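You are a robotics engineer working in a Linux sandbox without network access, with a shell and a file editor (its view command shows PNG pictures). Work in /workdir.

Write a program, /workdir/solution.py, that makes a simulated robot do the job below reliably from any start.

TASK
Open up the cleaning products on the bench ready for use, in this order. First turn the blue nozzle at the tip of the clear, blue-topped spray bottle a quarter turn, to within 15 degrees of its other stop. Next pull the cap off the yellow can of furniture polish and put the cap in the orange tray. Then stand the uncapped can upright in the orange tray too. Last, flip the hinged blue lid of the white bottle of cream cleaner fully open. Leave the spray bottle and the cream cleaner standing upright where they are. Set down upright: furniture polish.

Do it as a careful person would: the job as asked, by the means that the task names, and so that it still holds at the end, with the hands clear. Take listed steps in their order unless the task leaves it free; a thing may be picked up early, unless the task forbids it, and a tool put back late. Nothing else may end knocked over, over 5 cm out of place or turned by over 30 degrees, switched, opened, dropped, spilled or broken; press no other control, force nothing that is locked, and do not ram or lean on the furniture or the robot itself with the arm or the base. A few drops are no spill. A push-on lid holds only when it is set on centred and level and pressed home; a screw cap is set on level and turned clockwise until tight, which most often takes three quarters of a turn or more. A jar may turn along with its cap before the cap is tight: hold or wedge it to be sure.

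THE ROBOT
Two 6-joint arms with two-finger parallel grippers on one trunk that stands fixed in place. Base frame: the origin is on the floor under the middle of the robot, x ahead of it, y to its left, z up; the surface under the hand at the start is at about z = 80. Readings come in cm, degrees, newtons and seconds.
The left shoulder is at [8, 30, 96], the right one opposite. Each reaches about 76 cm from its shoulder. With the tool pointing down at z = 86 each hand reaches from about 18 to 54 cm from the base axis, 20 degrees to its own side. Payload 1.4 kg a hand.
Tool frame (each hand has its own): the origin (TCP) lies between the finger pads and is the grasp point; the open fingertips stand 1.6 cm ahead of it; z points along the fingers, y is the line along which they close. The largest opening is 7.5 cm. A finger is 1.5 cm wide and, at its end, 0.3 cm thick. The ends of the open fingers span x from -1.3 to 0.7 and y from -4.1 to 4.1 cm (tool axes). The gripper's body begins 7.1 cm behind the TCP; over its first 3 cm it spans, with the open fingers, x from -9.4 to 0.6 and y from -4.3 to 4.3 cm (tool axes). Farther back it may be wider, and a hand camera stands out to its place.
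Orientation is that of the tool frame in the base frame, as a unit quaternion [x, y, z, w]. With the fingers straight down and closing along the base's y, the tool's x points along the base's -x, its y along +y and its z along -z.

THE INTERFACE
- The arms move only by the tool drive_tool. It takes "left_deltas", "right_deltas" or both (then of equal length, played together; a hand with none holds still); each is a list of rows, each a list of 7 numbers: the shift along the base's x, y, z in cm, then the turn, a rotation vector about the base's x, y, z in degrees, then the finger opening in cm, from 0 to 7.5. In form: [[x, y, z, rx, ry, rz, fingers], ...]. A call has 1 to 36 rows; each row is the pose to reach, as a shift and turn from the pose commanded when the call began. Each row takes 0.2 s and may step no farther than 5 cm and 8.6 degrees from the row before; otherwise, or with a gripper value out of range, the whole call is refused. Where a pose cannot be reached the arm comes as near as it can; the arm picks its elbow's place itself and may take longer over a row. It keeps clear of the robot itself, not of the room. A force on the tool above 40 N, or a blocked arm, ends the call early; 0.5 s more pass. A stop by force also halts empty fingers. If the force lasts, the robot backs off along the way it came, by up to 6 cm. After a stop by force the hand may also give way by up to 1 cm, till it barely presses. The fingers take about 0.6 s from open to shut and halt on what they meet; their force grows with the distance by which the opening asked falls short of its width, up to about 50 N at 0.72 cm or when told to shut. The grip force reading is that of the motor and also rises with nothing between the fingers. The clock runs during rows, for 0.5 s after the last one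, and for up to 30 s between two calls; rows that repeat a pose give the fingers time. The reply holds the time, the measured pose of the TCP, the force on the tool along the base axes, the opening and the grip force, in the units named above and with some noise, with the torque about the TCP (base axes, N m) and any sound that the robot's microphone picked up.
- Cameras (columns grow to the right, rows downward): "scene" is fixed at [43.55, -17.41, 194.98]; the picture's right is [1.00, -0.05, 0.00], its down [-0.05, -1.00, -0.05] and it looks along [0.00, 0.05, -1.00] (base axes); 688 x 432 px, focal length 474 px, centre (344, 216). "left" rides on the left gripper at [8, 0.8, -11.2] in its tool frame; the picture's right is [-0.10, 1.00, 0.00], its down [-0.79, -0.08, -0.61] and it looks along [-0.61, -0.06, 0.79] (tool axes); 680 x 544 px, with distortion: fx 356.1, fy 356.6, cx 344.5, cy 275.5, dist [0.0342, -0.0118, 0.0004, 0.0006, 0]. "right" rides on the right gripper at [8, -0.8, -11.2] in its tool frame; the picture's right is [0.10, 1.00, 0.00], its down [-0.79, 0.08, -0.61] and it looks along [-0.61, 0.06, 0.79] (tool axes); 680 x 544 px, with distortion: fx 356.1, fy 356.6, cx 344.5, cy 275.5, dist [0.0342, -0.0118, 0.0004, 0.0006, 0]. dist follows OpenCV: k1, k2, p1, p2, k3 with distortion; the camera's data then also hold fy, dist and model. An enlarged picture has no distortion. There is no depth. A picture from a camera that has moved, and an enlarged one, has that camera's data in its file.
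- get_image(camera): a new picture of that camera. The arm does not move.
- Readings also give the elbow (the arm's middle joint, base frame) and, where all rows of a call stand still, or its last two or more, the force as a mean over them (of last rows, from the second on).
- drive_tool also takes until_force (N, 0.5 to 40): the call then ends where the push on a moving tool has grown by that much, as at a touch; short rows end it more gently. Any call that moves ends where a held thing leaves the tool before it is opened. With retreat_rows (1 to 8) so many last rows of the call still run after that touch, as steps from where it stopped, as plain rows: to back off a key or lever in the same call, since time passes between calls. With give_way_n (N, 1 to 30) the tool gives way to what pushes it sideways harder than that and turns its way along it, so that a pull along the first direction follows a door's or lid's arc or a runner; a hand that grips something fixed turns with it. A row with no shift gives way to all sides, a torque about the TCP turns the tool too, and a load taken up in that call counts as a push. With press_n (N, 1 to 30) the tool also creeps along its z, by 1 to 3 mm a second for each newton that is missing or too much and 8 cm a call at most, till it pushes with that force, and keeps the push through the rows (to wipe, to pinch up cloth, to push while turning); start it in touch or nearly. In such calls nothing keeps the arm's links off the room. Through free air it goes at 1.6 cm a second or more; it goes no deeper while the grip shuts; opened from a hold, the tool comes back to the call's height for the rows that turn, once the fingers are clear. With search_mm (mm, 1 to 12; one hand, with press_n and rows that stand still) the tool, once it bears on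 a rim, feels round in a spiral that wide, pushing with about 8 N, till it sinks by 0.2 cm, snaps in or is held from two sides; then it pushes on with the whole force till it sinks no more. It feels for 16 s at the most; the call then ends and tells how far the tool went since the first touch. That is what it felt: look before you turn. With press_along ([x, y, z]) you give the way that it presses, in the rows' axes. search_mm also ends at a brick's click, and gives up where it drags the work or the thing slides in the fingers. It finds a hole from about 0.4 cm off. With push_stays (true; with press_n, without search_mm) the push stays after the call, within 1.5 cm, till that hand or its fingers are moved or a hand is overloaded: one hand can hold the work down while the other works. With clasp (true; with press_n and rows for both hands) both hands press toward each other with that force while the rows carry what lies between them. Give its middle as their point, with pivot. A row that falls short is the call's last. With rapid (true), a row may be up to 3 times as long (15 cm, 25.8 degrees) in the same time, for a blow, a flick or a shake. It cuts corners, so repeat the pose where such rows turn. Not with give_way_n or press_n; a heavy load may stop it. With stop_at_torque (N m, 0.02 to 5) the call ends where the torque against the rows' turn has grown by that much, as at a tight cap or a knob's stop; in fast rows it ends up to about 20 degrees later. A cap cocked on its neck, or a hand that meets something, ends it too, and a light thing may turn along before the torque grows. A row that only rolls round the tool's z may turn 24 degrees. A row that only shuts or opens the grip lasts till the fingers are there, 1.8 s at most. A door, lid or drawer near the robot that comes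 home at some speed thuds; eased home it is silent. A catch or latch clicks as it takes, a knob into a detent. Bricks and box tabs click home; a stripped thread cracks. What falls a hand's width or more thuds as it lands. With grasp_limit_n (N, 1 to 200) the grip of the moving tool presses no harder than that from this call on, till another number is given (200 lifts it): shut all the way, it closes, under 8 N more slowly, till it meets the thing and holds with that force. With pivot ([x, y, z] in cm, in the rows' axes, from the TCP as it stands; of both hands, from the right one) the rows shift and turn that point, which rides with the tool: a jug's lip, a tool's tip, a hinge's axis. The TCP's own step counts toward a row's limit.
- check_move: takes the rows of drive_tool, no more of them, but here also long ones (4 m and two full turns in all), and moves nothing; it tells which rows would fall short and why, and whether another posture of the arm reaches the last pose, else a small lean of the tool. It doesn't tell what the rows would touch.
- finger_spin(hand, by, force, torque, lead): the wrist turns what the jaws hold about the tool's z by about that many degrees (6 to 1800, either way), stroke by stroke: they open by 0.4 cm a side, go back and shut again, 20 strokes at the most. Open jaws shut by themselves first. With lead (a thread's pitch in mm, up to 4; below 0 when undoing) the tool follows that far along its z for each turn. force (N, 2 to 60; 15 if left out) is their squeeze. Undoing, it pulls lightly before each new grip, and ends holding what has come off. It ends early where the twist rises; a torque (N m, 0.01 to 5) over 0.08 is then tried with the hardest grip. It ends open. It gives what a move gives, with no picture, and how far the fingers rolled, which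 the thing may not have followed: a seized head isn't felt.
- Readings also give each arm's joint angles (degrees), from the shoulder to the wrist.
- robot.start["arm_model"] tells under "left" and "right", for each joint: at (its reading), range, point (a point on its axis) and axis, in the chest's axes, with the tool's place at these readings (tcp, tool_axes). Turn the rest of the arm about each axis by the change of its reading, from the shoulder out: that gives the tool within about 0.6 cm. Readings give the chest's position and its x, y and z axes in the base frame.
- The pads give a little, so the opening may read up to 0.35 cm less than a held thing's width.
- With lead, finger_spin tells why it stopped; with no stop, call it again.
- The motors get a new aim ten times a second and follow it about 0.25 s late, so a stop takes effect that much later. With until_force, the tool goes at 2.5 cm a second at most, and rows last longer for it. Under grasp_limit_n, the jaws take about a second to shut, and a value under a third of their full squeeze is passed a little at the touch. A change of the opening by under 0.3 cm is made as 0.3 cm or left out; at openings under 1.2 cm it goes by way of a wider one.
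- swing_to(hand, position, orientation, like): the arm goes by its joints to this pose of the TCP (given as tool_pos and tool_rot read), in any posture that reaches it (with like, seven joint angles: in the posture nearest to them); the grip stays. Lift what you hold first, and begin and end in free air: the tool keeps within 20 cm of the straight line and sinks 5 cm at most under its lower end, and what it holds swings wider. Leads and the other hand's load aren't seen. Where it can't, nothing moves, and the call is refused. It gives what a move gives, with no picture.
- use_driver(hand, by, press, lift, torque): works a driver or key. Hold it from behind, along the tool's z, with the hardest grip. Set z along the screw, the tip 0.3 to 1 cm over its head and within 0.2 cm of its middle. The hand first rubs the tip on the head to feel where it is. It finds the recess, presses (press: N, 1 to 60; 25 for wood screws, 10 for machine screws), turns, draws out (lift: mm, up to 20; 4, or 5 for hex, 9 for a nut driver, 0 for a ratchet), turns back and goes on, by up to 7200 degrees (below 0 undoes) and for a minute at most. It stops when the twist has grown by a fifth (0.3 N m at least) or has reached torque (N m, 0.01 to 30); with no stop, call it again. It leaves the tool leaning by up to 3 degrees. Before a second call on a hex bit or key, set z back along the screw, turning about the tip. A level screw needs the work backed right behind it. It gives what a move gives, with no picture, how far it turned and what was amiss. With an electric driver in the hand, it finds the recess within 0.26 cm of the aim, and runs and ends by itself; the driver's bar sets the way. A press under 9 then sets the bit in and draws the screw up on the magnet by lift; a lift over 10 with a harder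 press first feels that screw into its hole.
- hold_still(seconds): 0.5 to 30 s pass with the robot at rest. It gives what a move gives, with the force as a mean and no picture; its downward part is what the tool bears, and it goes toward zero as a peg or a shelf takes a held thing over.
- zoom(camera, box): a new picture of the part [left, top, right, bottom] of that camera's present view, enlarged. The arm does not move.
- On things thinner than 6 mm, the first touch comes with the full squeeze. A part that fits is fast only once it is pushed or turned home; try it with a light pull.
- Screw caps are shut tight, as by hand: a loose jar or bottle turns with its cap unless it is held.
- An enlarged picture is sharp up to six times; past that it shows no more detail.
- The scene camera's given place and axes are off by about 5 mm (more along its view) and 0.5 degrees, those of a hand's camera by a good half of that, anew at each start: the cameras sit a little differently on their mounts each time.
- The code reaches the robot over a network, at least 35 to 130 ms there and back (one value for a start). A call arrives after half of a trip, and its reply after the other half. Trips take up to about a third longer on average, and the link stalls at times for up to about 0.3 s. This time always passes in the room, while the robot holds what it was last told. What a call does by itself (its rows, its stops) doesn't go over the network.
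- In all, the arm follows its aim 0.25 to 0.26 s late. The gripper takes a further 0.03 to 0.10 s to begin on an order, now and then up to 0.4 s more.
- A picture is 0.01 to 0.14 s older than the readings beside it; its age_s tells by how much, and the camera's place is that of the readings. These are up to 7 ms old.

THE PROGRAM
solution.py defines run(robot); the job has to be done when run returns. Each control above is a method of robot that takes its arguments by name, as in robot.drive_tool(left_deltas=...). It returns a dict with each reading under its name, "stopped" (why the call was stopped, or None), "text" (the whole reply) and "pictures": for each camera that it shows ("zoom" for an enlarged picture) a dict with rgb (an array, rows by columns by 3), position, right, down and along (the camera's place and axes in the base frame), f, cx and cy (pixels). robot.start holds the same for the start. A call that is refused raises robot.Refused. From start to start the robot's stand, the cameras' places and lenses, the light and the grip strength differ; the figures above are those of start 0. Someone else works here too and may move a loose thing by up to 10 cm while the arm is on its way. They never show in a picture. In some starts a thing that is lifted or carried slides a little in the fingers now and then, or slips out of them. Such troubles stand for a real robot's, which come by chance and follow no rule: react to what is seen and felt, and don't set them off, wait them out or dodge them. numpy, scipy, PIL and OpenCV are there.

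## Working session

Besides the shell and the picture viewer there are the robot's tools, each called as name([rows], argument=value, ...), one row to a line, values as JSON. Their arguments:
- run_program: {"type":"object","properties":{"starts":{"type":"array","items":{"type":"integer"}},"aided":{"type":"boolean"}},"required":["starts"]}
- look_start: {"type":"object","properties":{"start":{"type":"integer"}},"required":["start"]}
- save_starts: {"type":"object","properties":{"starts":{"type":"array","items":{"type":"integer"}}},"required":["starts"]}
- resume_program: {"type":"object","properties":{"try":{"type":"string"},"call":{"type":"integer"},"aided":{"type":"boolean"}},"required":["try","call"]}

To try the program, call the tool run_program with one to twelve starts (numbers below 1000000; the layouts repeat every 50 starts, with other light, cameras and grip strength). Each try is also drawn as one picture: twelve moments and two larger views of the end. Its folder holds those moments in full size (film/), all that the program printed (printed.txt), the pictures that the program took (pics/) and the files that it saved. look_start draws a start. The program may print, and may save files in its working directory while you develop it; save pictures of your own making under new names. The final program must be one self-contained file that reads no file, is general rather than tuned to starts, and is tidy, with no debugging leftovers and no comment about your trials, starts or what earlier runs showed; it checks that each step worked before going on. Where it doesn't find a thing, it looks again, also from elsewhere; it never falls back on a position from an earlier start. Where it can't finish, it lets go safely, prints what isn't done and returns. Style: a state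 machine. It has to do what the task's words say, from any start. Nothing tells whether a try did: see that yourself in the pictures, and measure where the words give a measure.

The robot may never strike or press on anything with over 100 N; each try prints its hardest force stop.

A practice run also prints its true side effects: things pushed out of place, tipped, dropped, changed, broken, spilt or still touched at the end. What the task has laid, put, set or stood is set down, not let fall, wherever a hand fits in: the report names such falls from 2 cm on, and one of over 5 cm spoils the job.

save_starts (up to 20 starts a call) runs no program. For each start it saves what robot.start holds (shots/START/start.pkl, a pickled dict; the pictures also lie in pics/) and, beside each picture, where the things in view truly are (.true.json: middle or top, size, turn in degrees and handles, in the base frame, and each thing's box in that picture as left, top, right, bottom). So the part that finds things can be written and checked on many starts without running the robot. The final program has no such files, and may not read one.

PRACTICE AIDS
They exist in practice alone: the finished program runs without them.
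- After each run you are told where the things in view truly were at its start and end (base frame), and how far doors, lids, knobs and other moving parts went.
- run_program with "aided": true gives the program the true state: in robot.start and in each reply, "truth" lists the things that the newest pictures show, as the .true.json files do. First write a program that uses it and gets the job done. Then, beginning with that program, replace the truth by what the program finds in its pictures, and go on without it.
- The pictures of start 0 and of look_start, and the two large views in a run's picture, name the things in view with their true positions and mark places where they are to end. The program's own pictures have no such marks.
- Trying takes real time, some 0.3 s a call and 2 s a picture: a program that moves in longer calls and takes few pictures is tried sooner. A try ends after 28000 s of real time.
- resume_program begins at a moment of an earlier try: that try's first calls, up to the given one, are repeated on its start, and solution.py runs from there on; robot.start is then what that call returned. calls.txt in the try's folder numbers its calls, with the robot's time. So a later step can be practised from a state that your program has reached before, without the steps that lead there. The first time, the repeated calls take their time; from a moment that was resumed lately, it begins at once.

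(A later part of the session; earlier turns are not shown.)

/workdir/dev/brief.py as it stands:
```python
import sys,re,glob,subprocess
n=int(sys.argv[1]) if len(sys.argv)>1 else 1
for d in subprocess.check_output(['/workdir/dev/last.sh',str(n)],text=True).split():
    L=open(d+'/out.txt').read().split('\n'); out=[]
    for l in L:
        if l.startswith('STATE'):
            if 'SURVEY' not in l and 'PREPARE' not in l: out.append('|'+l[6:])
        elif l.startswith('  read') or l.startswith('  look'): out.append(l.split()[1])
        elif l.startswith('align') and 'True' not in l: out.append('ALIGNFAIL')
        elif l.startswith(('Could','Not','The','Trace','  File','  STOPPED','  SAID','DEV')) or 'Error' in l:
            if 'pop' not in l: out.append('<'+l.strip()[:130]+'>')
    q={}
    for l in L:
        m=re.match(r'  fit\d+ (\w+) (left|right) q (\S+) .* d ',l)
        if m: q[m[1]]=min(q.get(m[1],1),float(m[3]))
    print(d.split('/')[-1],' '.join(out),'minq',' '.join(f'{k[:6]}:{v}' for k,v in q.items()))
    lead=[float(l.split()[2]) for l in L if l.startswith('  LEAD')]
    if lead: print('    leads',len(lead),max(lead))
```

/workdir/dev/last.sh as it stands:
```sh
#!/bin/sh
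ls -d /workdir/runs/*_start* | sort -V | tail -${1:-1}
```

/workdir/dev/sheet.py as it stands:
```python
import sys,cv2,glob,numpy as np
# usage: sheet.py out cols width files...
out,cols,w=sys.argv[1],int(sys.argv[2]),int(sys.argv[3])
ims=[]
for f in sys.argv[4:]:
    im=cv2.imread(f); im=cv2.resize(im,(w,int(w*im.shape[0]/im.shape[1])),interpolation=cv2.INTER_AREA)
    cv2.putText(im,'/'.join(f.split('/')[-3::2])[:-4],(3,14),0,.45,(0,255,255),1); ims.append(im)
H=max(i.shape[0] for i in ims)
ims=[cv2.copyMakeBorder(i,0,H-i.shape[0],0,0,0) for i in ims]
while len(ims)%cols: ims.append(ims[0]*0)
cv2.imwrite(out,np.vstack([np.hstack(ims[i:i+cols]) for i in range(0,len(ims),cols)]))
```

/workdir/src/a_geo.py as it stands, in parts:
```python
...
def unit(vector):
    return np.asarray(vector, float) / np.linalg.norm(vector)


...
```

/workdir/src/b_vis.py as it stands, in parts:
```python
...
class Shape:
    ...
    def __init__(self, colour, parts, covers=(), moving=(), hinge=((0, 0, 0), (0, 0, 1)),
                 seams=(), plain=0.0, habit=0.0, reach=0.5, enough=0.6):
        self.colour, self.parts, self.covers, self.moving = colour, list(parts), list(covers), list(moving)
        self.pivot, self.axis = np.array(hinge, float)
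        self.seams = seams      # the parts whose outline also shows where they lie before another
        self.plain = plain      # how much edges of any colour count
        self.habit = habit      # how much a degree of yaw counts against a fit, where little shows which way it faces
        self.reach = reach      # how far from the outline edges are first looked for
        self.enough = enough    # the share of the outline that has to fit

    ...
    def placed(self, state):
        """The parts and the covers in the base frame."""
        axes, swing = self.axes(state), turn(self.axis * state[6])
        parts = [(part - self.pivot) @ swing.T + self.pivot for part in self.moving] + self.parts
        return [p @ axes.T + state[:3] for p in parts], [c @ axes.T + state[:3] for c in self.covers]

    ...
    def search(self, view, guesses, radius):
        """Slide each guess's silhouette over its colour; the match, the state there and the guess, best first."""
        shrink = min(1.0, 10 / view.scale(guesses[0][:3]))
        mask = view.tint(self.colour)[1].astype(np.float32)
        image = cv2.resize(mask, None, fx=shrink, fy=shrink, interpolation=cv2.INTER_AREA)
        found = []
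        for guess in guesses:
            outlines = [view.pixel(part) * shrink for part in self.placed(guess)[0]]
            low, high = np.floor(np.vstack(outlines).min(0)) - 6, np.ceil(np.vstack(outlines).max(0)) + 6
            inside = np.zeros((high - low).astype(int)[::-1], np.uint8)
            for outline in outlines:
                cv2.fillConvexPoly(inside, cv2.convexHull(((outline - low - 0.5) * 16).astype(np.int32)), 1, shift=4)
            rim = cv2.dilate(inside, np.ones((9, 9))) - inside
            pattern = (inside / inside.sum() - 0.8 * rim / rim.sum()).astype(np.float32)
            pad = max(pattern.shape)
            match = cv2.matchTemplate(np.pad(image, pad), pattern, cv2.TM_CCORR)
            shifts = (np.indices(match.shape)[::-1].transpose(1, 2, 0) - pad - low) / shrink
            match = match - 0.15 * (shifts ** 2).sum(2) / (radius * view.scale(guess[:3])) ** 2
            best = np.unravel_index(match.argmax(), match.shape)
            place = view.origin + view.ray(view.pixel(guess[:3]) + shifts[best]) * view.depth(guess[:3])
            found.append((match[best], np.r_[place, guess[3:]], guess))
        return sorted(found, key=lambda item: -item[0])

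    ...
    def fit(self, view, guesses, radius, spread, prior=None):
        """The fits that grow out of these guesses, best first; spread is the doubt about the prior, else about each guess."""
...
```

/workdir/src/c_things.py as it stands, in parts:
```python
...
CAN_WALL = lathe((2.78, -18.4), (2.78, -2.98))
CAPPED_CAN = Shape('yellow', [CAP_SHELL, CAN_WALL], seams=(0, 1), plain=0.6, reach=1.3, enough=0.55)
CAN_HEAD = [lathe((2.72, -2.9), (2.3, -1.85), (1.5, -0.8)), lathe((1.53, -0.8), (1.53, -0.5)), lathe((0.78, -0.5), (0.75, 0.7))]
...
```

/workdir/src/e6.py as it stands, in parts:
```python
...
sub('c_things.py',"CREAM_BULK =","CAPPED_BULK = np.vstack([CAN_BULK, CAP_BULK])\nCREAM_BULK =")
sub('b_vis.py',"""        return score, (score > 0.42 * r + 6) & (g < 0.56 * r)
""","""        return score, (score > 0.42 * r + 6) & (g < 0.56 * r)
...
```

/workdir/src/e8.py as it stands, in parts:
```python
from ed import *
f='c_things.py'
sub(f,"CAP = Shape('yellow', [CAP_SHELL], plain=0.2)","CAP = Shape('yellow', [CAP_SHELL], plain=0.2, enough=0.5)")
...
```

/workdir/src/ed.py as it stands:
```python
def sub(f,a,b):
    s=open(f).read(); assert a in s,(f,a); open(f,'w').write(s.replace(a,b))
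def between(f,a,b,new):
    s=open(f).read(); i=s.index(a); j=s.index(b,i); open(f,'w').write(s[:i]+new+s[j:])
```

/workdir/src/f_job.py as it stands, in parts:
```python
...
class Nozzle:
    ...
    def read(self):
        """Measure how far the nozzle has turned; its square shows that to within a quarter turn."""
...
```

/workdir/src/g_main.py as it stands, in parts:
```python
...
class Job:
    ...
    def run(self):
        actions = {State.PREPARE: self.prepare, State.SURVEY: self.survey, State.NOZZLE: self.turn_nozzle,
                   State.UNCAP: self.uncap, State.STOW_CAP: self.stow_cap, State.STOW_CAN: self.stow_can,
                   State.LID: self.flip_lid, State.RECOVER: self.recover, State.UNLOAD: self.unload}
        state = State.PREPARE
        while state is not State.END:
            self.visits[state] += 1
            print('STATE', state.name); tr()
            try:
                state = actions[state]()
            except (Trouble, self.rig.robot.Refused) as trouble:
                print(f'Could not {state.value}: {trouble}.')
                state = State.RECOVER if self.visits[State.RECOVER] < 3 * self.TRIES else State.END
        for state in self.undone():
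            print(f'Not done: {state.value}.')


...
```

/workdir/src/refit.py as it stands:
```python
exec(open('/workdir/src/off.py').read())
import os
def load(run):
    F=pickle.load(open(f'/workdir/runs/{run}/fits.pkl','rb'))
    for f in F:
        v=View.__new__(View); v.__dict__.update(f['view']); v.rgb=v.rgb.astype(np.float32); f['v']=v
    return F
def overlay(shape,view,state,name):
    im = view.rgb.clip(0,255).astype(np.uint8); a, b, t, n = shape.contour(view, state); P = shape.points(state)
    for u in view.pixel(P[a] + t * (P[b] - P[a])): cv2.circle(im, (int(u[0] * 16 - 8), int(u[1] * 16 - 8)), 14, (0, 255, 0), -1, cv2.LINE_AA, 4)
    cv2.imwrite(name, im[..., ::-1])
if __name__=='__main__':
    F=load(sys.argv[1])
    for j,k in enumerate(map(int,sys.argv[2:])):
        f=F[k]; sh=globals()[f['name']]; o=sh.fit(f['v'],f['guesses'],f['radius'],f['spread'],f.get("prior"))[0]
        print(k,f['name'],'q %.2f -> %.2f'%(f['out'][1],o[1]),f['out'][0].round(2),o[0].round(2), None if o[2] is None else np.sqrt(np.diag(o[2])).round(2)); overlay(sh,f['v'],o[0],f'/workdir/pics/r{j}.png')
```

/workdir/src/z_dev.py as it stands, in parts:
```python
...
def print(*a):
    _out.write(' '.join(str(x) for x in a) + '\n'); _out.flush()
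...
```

run_program(starts=[5003,7000,3001,8004,9002,4029], aided=true)

```text
start 5003: the program ran to its end; ended at 227 s after 240 calls; force stops 0; side effects: none; picture: runs/040_start5003/film.png
truly, at the start (base frame, cm): blue nozzle middle [65.0, -4.6, 106.4], turned to 0.0 degrees (shut 0.0, open 90.0); furniture polish can middle [52.0, 6.0, 89.7], turned -90.0 degrees; tray top [58.0, 25.0, 80.4], turned 0.0 degrees; cream cleaner flip lid middle [62.0, -34.0, 101.0], turned to -0.0 degrees (shut 0.0, open 150.0); plastic tray middle [58.0, 25.0, 82.6], turned 0.0 degrees; cream cleaner middle [62.0, -34.0, 90.3], turned -90.0 degrees; checked cloth middle [63.4, 26.0, 80.7], its own corners [[69.6, 32.7, 80.9], [69.2, 33.0, 81.0], [69.4, 31.2, 81.3], [68.9, 31.1, 81.3]], 26% lying open; lid middle [52.0, 6.0, 99.0], turned -90.0 degrees; blue-topped spray bottle middle [65.0, -10.0, 90.7], turned -90.0 degrees; spray head middle [65.0, -9.8, 94.1], turned -90.0 degrees; top drawer middle [69.0, 42.0, 68.6], slid to 0.0 (shut 0.0, open 47.5); blue trigger middle [65.0, -4.5, 102.8], turned to -0.0 degrees (shut 0.0, open 30.0)
truly, at the end (base frame, cm): blue nozzle middle [65.0, -4.6, 106.4], turned to 0.0 degrees (shut 0.0, open 90.0); furniture polish can middle [52.3, 21.5, 90.1], turned -75.0 degrees; tray top [58.0, 25.0, 80.4], turned 0.0 degrees; cream cleaner flip lid middle [62.0, -34.0, 101.0], turned to -0.0 degrees (shut 0.0, open 150.0); cream cleaner middle [62.0, -34.0, 90.3], turned -90.0 degrees; lid middle [53.2, 29.0, 83.0], turned -92.0 degrees
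truly, parts that move: blue nozzle turns from 0 (shut) to 90 (open) degrees: 0 at the start, 0 to 0 on the way, 0 at the end; cream cleaner flip lid turns from 0 (shut) to 150 (open) degrees: -0 at the start, -0 to -0 on the way, -0 at the end; top drawer slides from 0 (shut) to 475 (open) mm: 0 at the start, 0 to 0 on the way, 0 at the end; blue trigger turns from 0 (shut) to 30 (open) degrees: -0 at the start, -0 to -0 on the way, -0 at the end; second drawer slides from 0 (shut) to 475 (open) mm: 0 at the start, 0 to 0 on the way, 0 at the end; third drawer slides from 0 (shut) to 475 (open) mm: 0 at the start, 0 to 0 on the way, 0 at the end

start 7000: the program ran to its end; ended at 187 s after 176 calls; force stops 0; side effects: none; picture: runs/040_start7000/film.png
truly, at the start (base frame, cm): blue nozzle middle [60.0, -9.6, 106.4], turned to 0.0 degrees (shut 0.0, open 90.0); furniture polish can middle [47.0, 1.0, 89.7], turned -90.0 degrees; tray top [53.0, 20.0, 80.4], turned 0.0 degrees; cream cleaner flip lid middle [57.0, -39.0, 101.0], turned to -0.0 degrees (shut 0.0, open 150.0); plastic tray middle [53.0, 20.0, 82.6], turned 0.0 degrees; cream cleaner middle [57.0, -39.0, 90.3], turned -90.0 degrees; checked cloth middle [58.4, 21.0, 80.7], its own corners [[64.6, 27.7, 80.9], [64.2, 28.0, 81.0], [64.4, 26.2, 81.3], [63.9, 26.1, 81.3]], 26% lying open; blue-topped spray bottle middle [60.0, -15.0, 90.7], turned -90.0 degrees; spray head middle [60.0, -14.8, 94.1], turned -90.0 degrees; lid middle [47.0, 1.0, 99.0], turned -90.0 degrees; blue trigger middle [60.0, -9.5, 102.8], turned to -0.0 degrees (shut 0.0, open 30.0); top drawer middle [64.0, 37.0, 68.6], slid to 0.0 (shut 0.0, open 47.5); second drawer middle [64.0, 37.0,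 56.4], slid to 0.0 (shut 0.0, open 47.5); sponge middle [84.0, -31.0, 81.6]
truly, at the end (base frame, cm): blue nozzle middle [60.0, -9.6, 106.4], turned to 0.0 degrees (shut 0.0, open 90.0); furniture polish can middle [45.7, 25.3, 90.1], turned -120.0 degrees; tray top [53.0, 20.0, 80.4], turned 0.0 degrees; cream cleaner flip lid middle [57.0, -39.0, 101.0], turned to -0.0 degrees (shut 0.0, open 150.0); cream cleaner middle [57.0, -39.0, 90.3], turned -90.0 degrees; spray head middle [60.0, -14.8, 94.1], turned -90.0 degrees; blue trigger middle [60.0, -9.5, 102.8], turned to -0.0 degrees (shut 0.0, open 30.0); lid middle [48.9, 18.0, 83.0], turned -69.0 degrees; blue-topped spray bottle middle [60.0, -15.0, 90.7], turned -90.0 degrees
truly, parts that move: blue nozzle turns from 0 (shut) to 90 (open) degrees: 0 at the start, 0 to 0 on the way, 0 at the end; cream cleaner flip lid turns from 0 (shut) to 150 (open) degrees: -0 at the start, -0 to -0 on the way, -0 at the end; blue trigger turns from 0 (shut) to 30 (open) degrees: -0 at the start, -0 to -0 on the way, -0 at the end; top drawer slides from 0 (shut) to 475 (open) mm: 0 at the start, 0 to 0 on the way, 0 at the end; second drawer slides from 0 (shut) to 475 (open) mm: 0 at the start, 0 to 0 on the way, 0 at the end

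start 3001: the program ran to its end; ended at 327 s after 258 calls; force stops 0; side effects: polish tipped; polish was dropped, not set down; picture: runs/040_start3001/film.png
truly, at the start (base frame, cm): blue nozzle middle [65.0, -9.6, 106.4], turned to 0.0 degrees (shut 0.0, open 90.0); furniture polish can middle [52.0, 1.0, 89.7], turned -90.0 degrees; tray top [58.0, 20.0, 80.4], turned 0.0 degrees; cream cleaner flip lid middle [62.0, -39.0, 101.0], turned to -0.0 degrees (shut 0.0, open 150.0); plastic tray middle [58.0, 20.0, 82.6], turned 0.0 degrees; cream cleaner middle [62.0, -39.0, 90.3], turned -90.0 degrees; checked cloth middle [63.4, 21.0, 80.7], its own corners [[69.6, 27.7, 80.9], [69.2, 28.0, 81.0], [69.4, 26.2, 81.3], [68.9, 26.1, 81.3]], 26% lying open; blue-topped spray bottle middle [65.0, -15.0, 90.7], turned -90.0 degrees; lid middle [52.0, 1.0, 99.0], turned -90.0 degrees; spray head middle [65.0, -14.8, 94.1], turned -90.0 degrees; blue trigger middle [65.0, -9.5, 102.8], turned to -0.0 degrees (shut 0.0, open 30.0); top drawer middle [69.0, 37.0, 68.6], slid to 0.0 (shut 0.0, open 47.5); second drawer middle [69.0, 37.0, 56.4], slid to 0.0 (shut 0.0, open 47.5)
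truly, at the end (base frame, cm): blue nozzle middle [65.0, -9.9, 106.4], turned to 0.0 degrees (shut 0.0, open 90.0); furniture polish can middle [69.5, -6.8, 82.8], turned -70.0 degrees; tray top [58.3, 24.3, 80.4], turned 4.0 degrees; cream cleaner flip lid middle [62.0, -39.0, 101.0], turned to -0.0 degrees (shut 0.0, open 150.0); cream cleaner middle [62.0, -39.0, 90.3], turned -90.0 degrees; lid middle [52.6, 24.9, 83.0], turned -73.0 degrees; spray head middle [65.1, -15.1, 94.1], turned -89.0 degrees
truly, parts that move: blue nozzle turns from 0 (shut) to 90 (open) degrees: 0 at the start, 0 to 0 on the way, 0 at the end; cream cleaner flip lid turns from 0 (shut) to 150 (open) degrees: -0 at the start, -0 to -0 on the way, -0 at the end; blue trigger turns from 0 (shut) to 30 (open) degrees: -0 at the start, -0 to -0 on the way, -0 at the end; top drawer slides from 0 (shut) to 475 (open) mm: 0 at the start, 0 to 0 on the way, 0 at the end; second drawer slides from 0 (shut) to 475 (open) mm: 0 at the start, 0 to 0 on the way, 0 at the end

start 8004: the program ran to its end; ended at 173 s after 185 calls; force stops 0; side effects: polish tipped; polish was dropped, not set down; furniture polish can was let fall 11 cm into its place; picture: runs/040_start8004/film.png
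truly, at the start (base frame, cm): blue nozzle middle [60.0, -4.6, 106.4], turned to 0.0 degrees (shut 0.0, open 90.0); furniture polish can middle [47.0, 6.0, 89.7], turned -90.0 degrees; tray top [53.0, 25.0, 80.4], turned 0.0 degrees; cream cleaner flip lid middle [57.0, -34.0, 101.0], turned to -0.0 degrees (shut 0.0, open 150.0); plastic tray middle [53.0, 25.0, 82.6], turned 0.0 degrees; cream cleaner middle [57.0, -34.0, 90.3], turned -90.0 degrees; checked cloth middle [58.4, 26.0, 80.7], its own corners [[64.6, 32.7, 80.9], [64.2, 33.0, 81.0], [64.4, 31.2, 81.3], [63.9, 31.1, 81.3]], 26% lying open; lid middle [47.0, 6.0, 99.0], turned -90.0 degrees; blue-topped spray bottle middle [60.0, -10.0, 90.7], turned -90.0 degrees; spray head middle [60.0, -9.8, 94.1], turned -90.0 degrees; blue trigger middle [60.0, -4.5, 102.8], turned to -0.0 degrees (shut 0.0, open 30.0); second drawer middle [64.0, 42.0, 56.4], slid to 0.0 (shut 0.0, open 47.5); sponge middle [84.0, -26.0, 81.6]
truly, at the end (base frame, cm): blue nozzle middle [60.0, -4.6, 106.4], turned to 0.0 degrees (shut 0.0, open 90.0); furniture polish can middle [44.0, -0.3, 82.9], turned 178.0 degrees; tray top [53.0, 25.0, 80.4], turned 0.0 degrees; cream cleaner flip lid middle [57.0, -34.0, 101.0], turned to -0.0 degrees (shut 0.0, open 150.0); cream cleaner middle [57.0, -34.0, 90.3], turned -90.0 degrees; lid middle [47.5, 27.8, 83.0], turned -45.0 degrees; plastic tray middle [53.0, 25.0, 82.6], turned 0.0 degrees; spray head middle [60.0, -9.8, 94.1], turned -90.0 degrees; checked cloth middle [58.4, 26.0, 80.7], its own corners [[64.6, 32.7, 81.0], [64.2, 33.0, 81.0], [64.4, 31.2, 81.3], [63.9, 31.1, 81.3]], 26% lying open
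truly, parts that move: blue nozzle turns from 0 (shut) to 90 (open) degrees: 0 at the start, 0 to 0 on the way, 0 at the end; cream cleaner flip lid turns from 0 (shut) to 150 (open) degrees: -0 at the start, -0 to -0 on the way, -0 at the end; blue trigger turns from 0 (shut) to 30 (open) degrees: -0 at the start, -0 to -0 on the way, -0 at the end; second drawer slides from 0 (shut) to 475 (open) mm: 0 at the start, 0 to 0 on the way, 0 at the end

start 9002: the program ran to its end; ended at 173 s after 140 calls; force stops 0; side effects: none; picture: runs/040_start9002/film.png
truly, at the start (base frame, cm): blue nozzle middle [55.0, -4.6, 106.4], turned to 0.0 degrees (shut 0.0, open 90.0); furniture polish can middle [42.0, 6.0, 89.7], turned -90.0 degrees; tray top [48.0, 25.0, 80.4], turned 0.0 degrees; cream cleaner flip lid middle [52.0, -34.0, 101.0], turned to -0.0 degrees (shut 0.0, open 150.0); plastic tray middle [48.0, 25.0, 82.6], turned 0.0 degrees; cream cleaner middle [52.0, -34.0, 90.3], turned -90.0 degrees; checked cloth middle [53.4, 26.0, 80.7], its own corners [[59.6, 32.7, 80.9], [59.2, 33.0, 81.0], [59.4, 31.2, 81.3], [58.9, 31.1, 81.3]], 26% lying open; blue-topped spray bottle middle [55.0, -10.0, 90.7], turned -90.0 degrees; lid middle [42.0, 6.0, 99.0], turned -90.0 degrees; spray head middle [55.0, -9.8, 94.1], turned -90.0 degrees; blue trigger middle [55.0, -4.5, 102.8], turned to -0.0 degrees (shut 0.0, open 30.0); sponge middle [79.0, -26.0, 81.6]; nail brush middle [80.0, -39.0, 81.7], turned -20.0 degrees; measuring jug middle [82.5, 20.0, 87.2], turned 110.0 degrees
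truly, at the end (base frame, cm): blue nozzle middle [55.0, -4.6, 106.4], turned to 0.0 degrees (shut 0.0, open 90.0); furniture polish can middle [42.0, 6.0, 89.7], turned -90.0 degrees; tray top [48.0, 25.0, 80.4], turned 0.0 degrees; cream cleaner flip lid middle [52.0, -34.0, 101.0], turned to -0.0 degrees (shut 0.0, open 150.0); cream cleaner middle [52.0, -34.0, 90.3], turned -90.0 degrees; plastic tray middle [48.0, 25.0, 82.6], turned 0.0 degrees; spray head middle [55.0, -9.8, 94.1], turned -90.0 degrees; checked cloth middle [53.4, 26.0, 80.7], its own corners [[59.6, 32.7, 80.9], [59.2, 33.0, 81.0], [59.4, 31.2, 81.3], [58.9, 31.1, 81.3]], 26% lying open
truly, parts that move: blue nozzle turns from 0 (shut) to 90 (open) degrees: 0 at the start, 0 to 0 on the way, 0 at the end; cream cleaner flip lid turns from 0 (shut) to 150 (open) degrees: -0 at the start, -0 to -0 on the way, -0 at the end; blue trigger turns from 0 (shut) to 30 (open) degrees: -0 at the start, -0 to -0 on the way, -0 at the end

start 4029: the program ran to its end; ended at 259 s after 252 calls; force stops 0; side effects: furniture polish can was let fall 4 cm into its place; picture: runs/040_start4029/film.png
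truly, at the start (base frame, cm): blue nozzle middle [60.0, -4.6, 106.4], turned to 0.0 degrees (shut 0.0, open 90.0); furniture polish can middle [47.0, 6.0, 89.7], turned -90.0 degrees; tray top [53.0, 25.0, 80.4], turned 0.0 degrees; cream cleaner flip lid middle [57.0, -34.0, 101.0], turned to -0.0 degrees (shut 0.0, open 150.0); plastic tray middle [53.0, 25.0, 82.6], turned 0.0 degrees; cream cleaner middle [57.0, -34.0, 90.3], turned -90.0 degrees; checked cloth middle [58.4, 26.0, 80.7], its own corners [[64.6, 32.7, 80.9], [64.2, 33.0, 81.0], [64.4, 31.2, 81.3], [63.9, 31.1, 81.3]], 26% lying open; lid middle [47.0, 6.0, 99.0], turned -90.0 degrees; blue-topped spray bottle middle [60.0, -10.0, 90.7], turned -90.0 degrees; spray head middle [60.0, -9.8, 94.1], turned -90.0 degrees; blue trigger middle [60.0, -4.5, 102.8], turned to -0.0 degrees (shut 0.0, open 30.0); second drawer middle [64.0, 42.0, 56.4], slid to 0.0 (shut 0.0, open 47.5); sponge middle [84.0, -26.0, 81.6]
truly, at the end (base frame, cm): blue nozzle middle [60.0, -4.6, 106.4], turned to 0.0 degrees (shut 0.0, open 90.0); furniture polish can middle [46.6, 19.6, 90.1], turned -93.0 degrees; tray top [53.0, 25.0, 80.4], turned 0.0 degrees; cream cleaner flip lid middle [57.0, -34.0, 101.0], turned to -0.0 degrees (shut 0.0, open 150.0); cream cleaner middle [57.0, -34.0, 90.3], turned -90.0 degrees; lid middle [47.5, 27.3, 83.0], turned -48.0 degrees; plastic tray middle [53.0, 25.0, 82.6], turned 0.0 degrees; spray head middle [60.0, -9.8, 94.1], turned -90.0 degrees; checked cloth middle [58.4, 26.0, 80.7], its own corners [[64.6, 32.7, 80.9], [64.2, 33.0, 81.0], [64.4, 31.2, 81.3], [63.9, 31.1, 81.3]], 26% lying open
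truly, parts that move: blue nozzle turns from 0 (shut) to 90 (open) degrees: 0 at the start, 0 to 0 on the way, 0 at the end; cream cleaner flip lid turns from 0 (shut) to 150 (open) degrees: -0 at the start, -0 to -0 on the way, -0 at the end; blue trigger turns from 0 (shut) to 30 (open) degrees: -0 at the start, -0 to -0 on the way, -0 at the end; second drawer slides from 0 (shut) to 475 (open) mm: 0 at the start, 0 to 0 on the way, 0 at the end
```

```bash
cd /workdir; python3 dev/brief.py 6 | sed 's/DEV mode[^>]*>//; s/Could not //g'; for d in $(dev/last.sh 6); do grep -B1 'DEV dropped' $d/out.txt | head -1; done
```

```text
040_start3001 < |UNCAP |STOW_CAP |STOW_CAN <DEV dropped> <stand the can upright in the tray: DEV left the tool.> |RECOVER <look the bench over: the tray and the cap moved.> |RECOVER |STOW_CAN <stand the can upright in the tray: no hand can bring the can to the tray.> |RECOVER |STOW_CAN <stand the can upright in the tray: no hand can bring the can to the tray.> |RECOVER |STOW_CAN <stand the can upright in the tray: no hand can bring the can to the tray.> |RECOVER |STOW_CAN <stand the can upright in the tray: no hand can bring the can to the tray.> |RECOVER <Not done: stand the can upright in the tray.> minq CAPPED:0.72 CAP:0.85 OPEN_C:0.62
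040_start4029 < |UNCAP |STOW_CAP |STOW_CAN <STOPPED stopped in row 7 (right hand): the held thing left the tool; the commanded pose is now the measured one> <stand the can upright in the tray: a move was stopped: stopped in row 7 (right hand): the held thing left the tool; the > |RECOVER |STOW_CAN <stand the can upright in the tray: the can has slid down in the fingers.> |RECOVER |UNLOAD |STOW_CAN <STOPPED stopped in row 11 (left hand): the held thing left the tool; the commanded pose is now the measured one> <stand the can upright in the tray: a move was stopped: stopped in row 11 (left hand): the held thing left the tool; the > |RECOVER |STOW_CAN <DEV dropped> <stand the can upright in the tray: DEV left the tool.> |RECOVER minq CAPPED:0.7 CAP:0.86 OPEN_C:0.6
040_start5003 < |UNCAP |STOW_CAP <DEV dropped> <put the cap in the tray: DEV left the tool.> |RECOVER |UNLOAD |UNCAP |STOW_CAP |STOW_CAN minq CAPPED:0.74 CAP:0.78 OPEN_C:0.6
040_start7000 < |UNCAP <STOPPED stopped in row 2 (left hand): the arm was blocked; the commanded pose is now the measured one> <pull the cap off the can: a move was stopped: stopped in row 2 (left hand): the arm was blocked; the commanded pose is n> |RECOVER |UNCAP |STOW_CAP <DEV dropped> <put the cap in the tray: DEV left the tool.> |RECOVER |STOW_CAN minq CAPPED:0.7 CAP:0.96 OPEN_C:0.62
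040_start8004 < |UNCAP |STOW_CAP |STOW_CAN <STOPPED stopped in row 7 (right hand): the held thing left the tool; the commanded pose is now the measured one> <stand the can upright in the tray: a move was stopped: stopped in row 7 (right hand): the held thing left the tool; the > |RECOVER |STOW_CAN <DEV dropped> <stand the can upright in the tray: DEV left the tool.> |RECOVER <look the bench over: the can moved.> |RECOVER |STOW_CAN <stand the can upright in the tray: no hand can bring the can to the tray.> |RECOVER |STOW_CAN <stand the can upright in the tray: no hand can bring the can to the tray.> |RECOVER |STOW_CAN <stand the can upright in the tray: no hand can bring the can to the tray.> |RECOVER <Not done: stand the can upright in the tray.> minq CAPPED:0.71 CAP:0.88 OPEN_C:0.62
040_start9002 < |UNCAP <pull the cap off the can: the can is not where it was.> |RECOVER |UNCAP <pull the cap off the can: the can is not where it was.> |RECOVER |UNCAP <pull the cap off the can: the can is not where it was.> |RECOVER |UNCAP <pull the cap off the can: the can is not where it was.> |RECOVER |UNCAP <pull the cap off the can: the can is not where it was.> |RECOVER <Not done: pull the cap off the can.> <Not done: put the cap in the tray.> <Not done: stand the can upright in the tray.> minq CAPPED:0.52
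   T noz=[65.0, -9.9, 106.4]/0.0 spr=[65.1, -15.3, 90.7]/0 can=[69.5, -6.8, 82.8]/90 cap=[52.6, 24.9, 83.0]/0 tray=[58.3, 24.3, 82.6]/0
   T can=[46.6, 19.6, 90.1]/0
   T cap=[52.1, 6.7, 99.2]/8
   T cap=[48.9, 18.0, 83.0]/0
   T can=[46.8, 11.4, 95.0]/2
```

```bash
cd /workdir; awk '/STATE STOW_CAN/{f=1} /DEV dropped/{f=0} f' runs/040_start4029/out.txt | grep -v '     cal\|scene q\|^   T$' | cut -c1-150; echo; awk '/STATE UNCAP/{f=1} /STATE RECOVER/{exit} f' runs/040_start7000/out.txt | grep -v 'scene q\|^   T$' | cut -c1-150 | tail -12; echo; grep -v 'SPRAY\|FLIP\|TRAY\|^   T$' runs/040_start9002/out.txt | head -24 | cut -c1-150
```

```text
STATE STOW_CAN
  sinkage -0.0
  fit23 OPEN_CAN right q 0.63 [46.29  6.01 98.86  0.09  0.08  0.02  0.  ] d [ 0.05 -0.15 -0.13  0.    0.    0.02  0.  ]
  check_hold [46.3  6.  98.9  0.1  0.1 -0.   0. ]
  STOPPED stopped in row 7 (right hand): the held thing left the tool; the commanded pose is now the measured one
Could not stand the can upright in the tray: a move was stopped: stopped in row 7 (right hand): the held thing left the tool; the commanded pose is no
STATE RECOVER
   T can=[47.4, 5.7, 89.8]/2
STATE SURVEY
   T can=[47.8, 5.6, 89.7]/0
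STATE STOW_CAN
  plan_landing (array([46.04754833, 20.16935593, 80.4       ]), np.float64(15.000001138110798))
  fit33 OPEN_CAN left q 0.80 [47.41  6.   99.22 -0.41  0.65  0.02  0.  ] d [ 0.51  0.22  0.22 -0.41  0.65  0.02  0.  ]
  settle 1 [ 0.04 -0.01  0.14]
  fit34 OPEN_CAN left q 0.80 [47.03  5.98 99.11 -0.06  0.4  -0.08  0.  ] d [-0.15  0.18  0.   -0.06  0.4  -0.08  0.  ]
  settle 2 [ 0.06 -0.05 -0.12]
  fit35 OPEN_CAN left q 0.79 [46.85  5.89 99.08 -0.    0.36  0.03  0.  ] d [-0.2  -0.03 -0.03 -0.    0.36  0.03  0.  ]
  settle 1 [-0.13  0.11 -0.01]
  sinkage 0.1
  fit36 OPEN_CAN left q 0.66 [46.78  5.86 99.02  0.44  0.45  0.    0.  ] d [-0.12  0.   -0.07  0.45  0.07  0.    0.  ]
  check_hold [46.8  5.9 99.   0.4  0.4  0.   0. ]
   T can=[47.8, 5.5, 89.8]/0
  settle 2 [-0.02  0.09 -0.21]
  sinkage 4.4
  fit37 OPEN_CAN left q 0.60 [ 46.12   5.93 101.25   1.88   0.1   -0.02   0.  ] d [-0.56 -0.11 -0.77  2.55  0.48 -0.02  0.  ]
  check_hold [ 46.1   5.9 101.3   1.9   0.1   0.    0. ]
   T can=[47.2, 5.9, 92.2]/2
Could not stand the can upright in the tray: the can has slid down in the fingers.
STATE RECOVER
STATE SURVEY
STATE UNLOAD
  sinkage -0.3
  fit42 OPEN_CAN left q 0.63 [ 46.13   5.89 101.24   2.25   0.36   0.02   0.  ] d [ 0.01 -0.04 -0.01  0.36  0.26  0.02  0.  ]
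  check_hold [ 46.1   5.9 101.2   2.2   0.4  -0.    0. ]
  plan_landing (array([46.12695757,  5.89070268, 80.        ]), np.float64(1.8847599021069945))
  settle 1 [ 0.06  0.09 -0.13]
  sinkage -0.3
  fit43 OPEN_CAN left q 0.62 [ 46.19   5.93 100.36   0.53   0.43   0.02   0.  ] d [-0.   -0.02 -0.01  0.14  0.17  0.02  0.  ]
  check_hold [ 46.2   5.9 100.4   0.5   0.4  -0.    0. ]
   T can=[47.1, 5.5, 91.3]/1
  release 
   T can=[47.4, 5.2, 89.7]/0
STATE SURVEY
STATE STOW_CAN
  plan_landing (array([46.04786945, 20.1700446 , 80.4       ]), np.float64(15.00000086907233))
  fit53 OPEN_CAN left q 0.81 [46.83  5.38 99.09 -0.02  0.63 -0.01  0.  ] d [ 0.21 -0.13  0.09 -0.02  0.63 -0.01  0.  ]
  settle 1 [0.05 0.01 0.15]
  fit54 OPEN_CAN left q 0.81 [46.69  5.59 99.1   0.04  0.36 -0.04  0.  ] d [-0.1   0.16  0.02  0.04  0.36 -0.04  0.  ]
  settle 1 [ 0.01 -0.05  0.24]
  fit55 OPEN_CAN left q 0.80 [46.6   5.6  99.09  0.03  0.35  0.01  0.  ] d [-0.1   0.04 -0.01  0.03  0.35  0.01  0.  ]
  settle 1 [-0.    0.06 -0.1 ]
  sinkage 0.1
  fit56 OPEN_CAN left q 0.64 [46.42  5.56 98.99  0.17  0.56 -0.04  0.  ] d [-0.19 -0.01 -0.1   0.15  0.2  -0.04  0.  ]
  check_hold [46.4  5.6 99.   0.2  0.6 -0.   0. ]
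   T can=[47.4, 5.2, 89.8]/0
  STOPPED stopped in row 11 (left hand): the held thing left the tool; the commanded pose is now the measured one
Could not stand the can upright in the tray: a move was stopped: stopped in row 11 (left hand): the held thing left the tool; the commanded pose is no
STATE RECOVER
   T can=[46.3, 5.3, 89.8]/1
STATE SURVEY
   T can=[46.3, 5.4, 89.7]/0
STATE STOW_CAN
  plan_landing (array([46.05265634, 20.16506904, 80.4       ]), np.float64(15.000001107546526))
  fit66 OPEN_CAN left q 0.80 [45.68  5.59 99.11  0.04  0.7  -0.02  0.  ] d [ 0.24 -0.03  0.11  0.04  0.7  -0.02  0.  ]
  settle 1 [0.07 0.06 0.18]
  fit67 OPEN_CAN left q 0.82 [45.54  5.75 99.11 -0.    0.42 -0.04  0.  ] d [-0.11  0.15  0.01 -0.    0.42 -0.04  0.  ]
  settle 1 [ 0.08 -0.03 -0.  ]
  fit68 OPEN_CAN left q 0.78 [45.41  5.77 99.11  0.03  0.35  0.04  0.  ] d [-0.13  0.04 -0.    0.03  0.35  0.04  0.  ]
  settle 1 [-0.14  0.04  0.01]
  sinkage 0.1
  fit69 OPEN_CAN left q 0.67 [45.34  5.74 99.02  0.17  0.65 -0.03  0.  ] d [-0.08 -0.01 -0.09  0.15  0.29 -0.03  0.  ]
  check_hold [45.3  5.7 99.   0.2  0.7 -0.   0. ]
   T can=[46.3, 5.4, 89.8]/0
  settle 2 [-0.06  0.01 -0.12]
  sinkage 0.2
  fit70 OPEN_CAN left q 0.66 [ 45.22   5.81 106.51  -0.24   0.28  -0.02   0.  ] d [-0.01 -0.01 -0.    0.09  0.03 -0.02  0.  ]
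  check_hold [ 45.2   5.8 106.5  -0.2   0.3   0.    0. ]
   T can=[46.3, 5.5, 97.0]/0
  plan_landing (array([46.05265634, 20.16506904, 80.4       ]), np.float64(14.782150502134666))
   T can=[46.6, 19.6, 90.1]/0

  settle 1 [0.08 0.16 0.03]
  fit9 CAPPED_CAN left q 0.91 [49.6   0.75 99.01 -0.42 -0.01 -0.16  0.  ] d [ 0.05  0.13  0.01 -0.42 -0.01 -0.16  0.  ]
     cal [-0.2  0.4 -1.3 -0.9  1.  -0.6] [ 0.9 -0.6] -> [49.59  0.72 99.   -0.3  -0.04 -0.1   0.  ]
  settle 1 [0.03 0.21 0.02]
  fit10 CAPPED_CAN left q 0.82 [49.5   0.59 99.13 -0.24 -0.04 -0.    0.  ] d [-0.08 -0.13  0.13 -0.24 -0.04 -0.    0.  ]
     cal [-0.2  0.4 -1.3 -0.9  0.9 -0.6] [ 1.  -0.6] -> [49.51  0.61 99.09 -0.24 -0.01 -0.04  0.  ]
  settle 1 [ 0.1  -0.16  0.22]
  fit11 CAPPED_CAN left q 0.84 [49.54  0.66 99.16 -0.05 -0.03  0.05  0.  ] d [ 0.02  0.05  0.06 -0.05 -0.03  0.05  0.  ]
     cal [-0.3  0.7 -1.6 -1.   0.8 -0.8] [ 0.8 -0.5] -> [49.55  0.66 99.11 -0.12 -0.06 -0.18  0.  ]
  settle 2 [ 0.05 -0.09 -0.  ]
  STOPPED stopped in row 2 (left hand): the arm was blocked; the commanded pose is now the measured one
Could not pull the cap off the can: a move was stopped: stopped in row 2 (left hand): the arm was blocked; the commanded pose is now the measured one.

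DEV mode 9 /workdir/runs/040_start9002
STATE PREPARE
align True [0.02 0.12 0.41]
align True [0.43 0.23 0.16]
STATE SURVEY
   T noz=[55.0, -4.6, 106.4]/0.0 spr=[55.0, -10.0, 90.7]/0 can=[42.0, 6.0, 89.7]/0 cap=[42.0, 6.0, 99.0]/0 flip=[52.0, -34.0, 101.0]/-0.0 cream=[52.0,
  fit2 CAPPED_CAN scene q 0.69 [41.95  5.42 99.08 -0.26 -0.12 -0.    0.  ]
  fit3 CAPPED_CAN scene q 0.51 [ 73.42 -26.3   99.59  -0.06   0.02  -0.     0.  ]
STATE UNCAP
  plan_pull [75, -35]
  fit6 CAPPED_CAN left q 0.87 [42.72  5.73 98.7  -0.49 -1.24 -0.18  0.  ] d [ 0.77  0.3  -0.3  -0.49 -1.24 -0.18  0.  ]
     cal [ 0.4 -0.3 -0.5  1.  -0.4  0.2] [-0.2 -0.1] -> [41.99  5.41 98.93 -0.72 -0.89 -0.55  0.  ]
  fit7 CAPPED_CAN right q 0.53 [ 43.67   6.73 101.07   0.32   4.2   -0.03   0.  ] d [ 1.68  1.32  2.14  0.32  4.2  -0.03  0.  ]
Could not pull the cap off the can: the can is not where it was.
STATE RECOVER
STATE SURVEY
  fit9 CAPPED_CAN scene q 0.69 [41.96  5.69 98.36 -0.72 -0.4  -0.    0.  ]
  fit10 CAPPED_CAN scene q 0.71 [41.95  5.42 99.09 -0.29 -0.14 -0.    0.  ]
STATE UNCAP
  plan_pull [75, -35]
  fit13 CAPPED_CAN left q 0.87 [42.    5.44 98.94 -0.67 -0.92 -0.04  0.  ] d [ 0.04  0.02 -0.06 -0.67 -0.92 -0.04  0.  ]
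     cal [ 0.4 -0.3 -0.8  1.4 -0.4  0.2] [-0.1 -0.1] -> [41.98  5.43 98.95 -0.56 -0.72 -0.    0.  ]
  fit14 CAPPED_CAN right q 0.52 [ 43.67   6.84 100.58   0.29   4.32  -0.01   0.  ] d [ 1.69  1.42  1.62  0.29  4.32 -0.01  0.  ]
Could not pull the cap off the can: the can is not where it was.
```

```bash
cd /workdir; python3 dev/sheet.py pics/s.png 2 680 runs/040_start9002/fit07.jpg runs/040_start9002/fit14.jpg; grep -n "" runs/040_start7000/calls.txt | sed -n '50,75p' | cut -c1-100 | tr '\n' ';'; grep -h "CAPPED_CAN right" runs/03[6-9]*/out.txt runs/040*/out.txt | awk '{print $5}' | sort | uniq -c | tr '\n' ' '
```

```text
50:50 52.2 s drive_tool;51:51 53.2 s drive_tool;52:52 54.2 s drive_tool;53:53 55.6 s drive_tool;54:54 55.7 s get_image;55:55 56.9 s drive_tool;56:56 58.6 s drive_tool;57:57 61.0 s drive_tool;58:58 62.1 s drive_tool;59:59 63.9 s drive_tool;60:60 66.2 s drive_tool;61:61 66.3 s get_image;62:62 66.3 s get_image;63:63 66.4 s zoom;64:64 66.9 s zoom;65:65 67.2 s zoom;66:66 67.6 s zoom;67:67 73.3 s drive_tool;68:68 73.4 s get_image;69:69 73.5 s get_image;70:70 80.7 s drive_tool;71:71 80.8 s get_image;72:72 80.9 s get_image;73:73 81.0 s zoom;74:74 81.8 s zoom;75:75 82.2 s zoom;      2 0.52       2 0.53       1 0.54       3 0.61       2 0.62       1 0.64       1 0.66       2 0.67       6 0.70       4 0.71       7 0.72       8 0.73       9 0.74       7 0.75       9 0.76       6 0.77       3 0.78       2 0.79       2 0.81       1 0.85       1 0.91 
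```

View /workdir/pics/s.png

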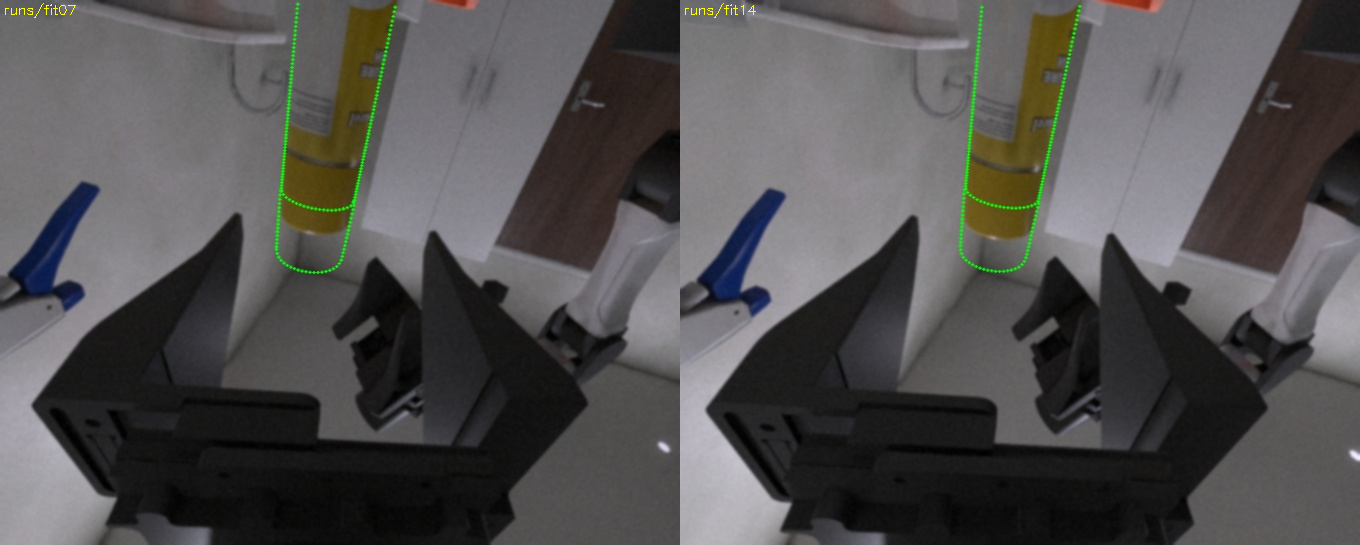

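```bash
cd /workdir/src; cat > e9.py <<'E'
from ed import *
f='b_vis.py'
sub(f,"seams=(), plain=0.0, habit=0.0, reach=0.5, enough=0.6):","seams=(), solid=None, plain=0.0, habit=0.0, reach=0.5, enough=0.6):")
sub(f,"""        self.plain = plain ""","""        self.solid = solid      # how many of the parts are of solid colour, if not all
        self.plain = plain """)
sub(f,"for part in self.placed(guess)[0]]","for part in self.placed(guess)[0][:self.solid]]")
sub('c_things.py',"seams=(0, 1), plain=0.6","seams=(0, 1), solid=1, plain=0.6")
E
python3 e9.py; cat > t20.py <<'E'
import os; os.environ['OPENBLAS_NUM_THREADS']='1'
exec(open('/workdir/src/refit.py').read().split("if __name__")[0])
rng=np.random.default_rng(0); name=sys.argv[1]; sh=globals()[name]
tot={}
for run in sys.argv[2:]:
    F=load(run); seen=set()
    for k,f in enumerate(F):
        if f['name']!=name or f['prior'] is None or f['spread'][0]<2 or f['v'].camera in seen: continue
        seen.add(f['v'].camera); v=f['v']; row=[]
        solid=sh.solid; ref=sh.fit(v,f['guesses'],f['radius'],f['spread'],f['prior'])[0]
        for t in range(4):
            d=np.r_[unit(rng.normal(size=3))*2.5,0,0,0,0]+np.r_[(ref[0]-f['prior'])[:3],0,0,0,0]
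            for s in (None,solid):
                sh.solid=s
                o=sh.fit(v,[g+d for g in f['guesses']],f['radius'],f['spread'],f['prior']+d)[0]
                e=np.linalg.norm((o[0]-ref[0])[:3]); tot.setdefault((v.camera,s),[]).append(e<0.6)
                if e>0.6: row.append(f'{s}:{e:.1f}/q{o[1]:.2f}')
        print(run,k,v.camera,'q %.2f->%.2f'%(f['out'][1],ref[1]),'moved %.1f'%np.linalg.norm((ref[0]-f['out'][0])[:3]),*row)
print({k:(sum(v),len(v)) for k,v in tot.items()})
E
time python3 t20.py CAPPED_CAN 040_start9002 040_start7000 040_start3001 040_start8004 039_start6009 037_start505 037_start517 037_start547 037_start523
```

```text
040_start9002 6 left q 0.87->0.87 moved 0.0 None:2.2/q0.54
040_start9002 7 right q 0.53->0.72 moved 3.4
040_start7000 5 left q 0.93->0.93 moved 0.0
040_start7000 6 right q 0.75->0.75 moved 0.0 None:1.9/q0.58 None:2.9/q0.56
040_start3001 5 left q 0.83->0.83 moved 0.0
040_start3001 6 right q 0.74->0.74 moved 0.0 None:3.9/q0.53
040_start8004 6 left q 0.85->0.85 moved 0.0
040_start8004 7 right q 0.75->0.75 moved 0.0 None:4.0/q0.53 None:2.3/q0.57
039_start6009 8 left q 0.88->0.88 moved 0.0
039_start6009 9 right q 0.81->0.81 moved 0.0
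037_start505 31 left q 0.87->0.87 moved 0.0
037_start505 32 right q 0.74->0.73 moved 0.0
037_start517 34 left q 0.85->0.85 moved 0.0
037_start517 35 right q 0.72->0.73 moved 0.0 None:5.2/q0.54
037_start547 30 left q 0.86->0.86 moved 0.0
037_start547 31 right q 0.76->0.76 moved 0.0 None:2.9/q0.54 None:3.5/q0.54
037_start523 27 left q 0.89->0.89 moved 0.0
037_start523 30 right q 0.76->0.75 moved 0.0 None:2.5/q0.56
{('left', None): (np.int64(35), 36), ('left', 1): (np.int64(36), 36), ('right', None): (np.int64(27), 36), ('right', 1): (np.int64(36), 36)}
real	0m43.938s
user	0m41.950s
sys	0m1.995s
```

```bash
cd /workdir/src; sed -i 's/for s in (None,solid):/for s in {None,solid}:/' t20.py; (python3 t20.py SPRAY 037_start505 037_start517 037_start547 037_start523 037_start531 037_start511 | tail -13 > /tmp/a.txt) & python3 t20.py FLIP_TOP 037_start505 037_start517 037_start547 037_start523 037_start552 037_start511 037_start529; python3 t20.py OPEN_CAN 040_start4029 039_start1000 039_start2031 040_start8004; wait; cat /tmp/a.txt; ls ../runs/040_start7000/ | head -3; sed -n '38,50p' ../runs/040_start7000/calls.txt | tr '\n' ';'; head -c 1500 ../runs/040_start7000/printed.txt
```

```text
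037_start505 61 right q 0.92->0.92 moved 0.0
037_start517 64 right q 0.91->0.91 moved 0.0
037_start547 73 right q 0.92->0.92 moved 0.0
037_start523 57 right q 0.90->0.90 moved 0.0
037_start552 63 right q 0.93->0.93 moved 0.0
037_start511 49 right q 0.92->0.92 moved 0.0
037_start529 50 right q 0.92->0.92 moved 0.0
{('right', None): (np.int64(28), 28)}
040_start4029 33 left q 0.80->0.81 moved 0.0 None:1.5/q0.57 None:1.5/q0.56 None:1.5/q0.56
039_start1000 58 left q 0.77->0.77 moved 0.0
039_start2031 36 left q 0.81->0.80 moved 0.0 None:1.5/q0.55 None:3.2/q0.55
040_start8004 34 left q 0.80->0.80 moved 0.0 None:1.4/q0.57 None:1.8/q0.54
{('left', None): (np.int64(9), 16)}
037_start505 5 left q 0.92->0.92 moved 0.0
037_start505 7 right q 0.96->0.96 moved 0.0
037_start517 8 left q 0.92->0.93 moved 0.0
037_start517 10 right q 0.94->0.94 moved 0.0
037_start547 5 left q 0.95->0.95 moved 0.0
037_start547 9 right q 0.94->0.94 moved 0.0
037_start523 5 left q 0.97->0.97 moved 0.0
037_start523 7 right q 0.85->0.85 moved 0.0
037_start531 5 left q 0.96->0.96 moved 0.0
037_start531 7 right q 0.80->0.80 moved 0.0
037_start511 5 left q 0.95->0.94 moved 0.0
037_start511 7 right q 0.84->0.84 moved 0.0
{('left', None): (np.int64(24), 24), ('right', None): (np.int64(24), 24)}
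calls.txt
film
film.png
38 40.0 s zoom;39 41.3 s drive_tool;40 41.3 s zoom;41 43.0 s drive_tool;42 43.8 s drive_tool;43 45.5 s drive_tool;44 46.5 s drive_tool;45 47.5 s drive_tool;46 48.4 s drive_tool;47 49.4 s drive_tool;48 50.3 s drive_tool;49 51.3 s drive_tool;50 52.2 s drive_tool;
```

```bash
cd /workdir; cat > dev/pulls.py <<'E'
import sys,glob
for d in sorted(sum([glob.glob(f'/workdir/runs/{p}*') for p in sys.argv[1:]],[])):
    L=[l.split() for l in open(d+'/calls.txt') if l[0].isdigit()]
    runs=[];n=0
    for a,b in zip(L,L[1:]):
        dt=float(b[1])-float(a[1])
        if b[3]=='drive_tool' and 0.85<dt<1.25: n+=1
        else:
            if n>=4: runs.append(n)
            n=0
    print(d.split('/')[-1][4:],runs,end='; ')
E
python3 dev/pulls.py 036 037 038 039 040
```

```text
start316 [10]; start359 [7, 5]; start409 [6, 4]; start505 [7]; start511 [6, 4]; start517 [12, 5]; start523 [6, 4]; start529 [6, 5]; start531 [6]; start547 [12, 5]; start552 [10, 6]; start316 [6]; start531 [10, 4]; start1000 [7, 5]; start2031 [6, 5]; start5003 [8]; start6009 [6]; start3001 [6]; start4029 [11, 5]; start5003 [11, 4]; start7000 [9, 6]; start8004 [12, 5]; start9002 []; 
```

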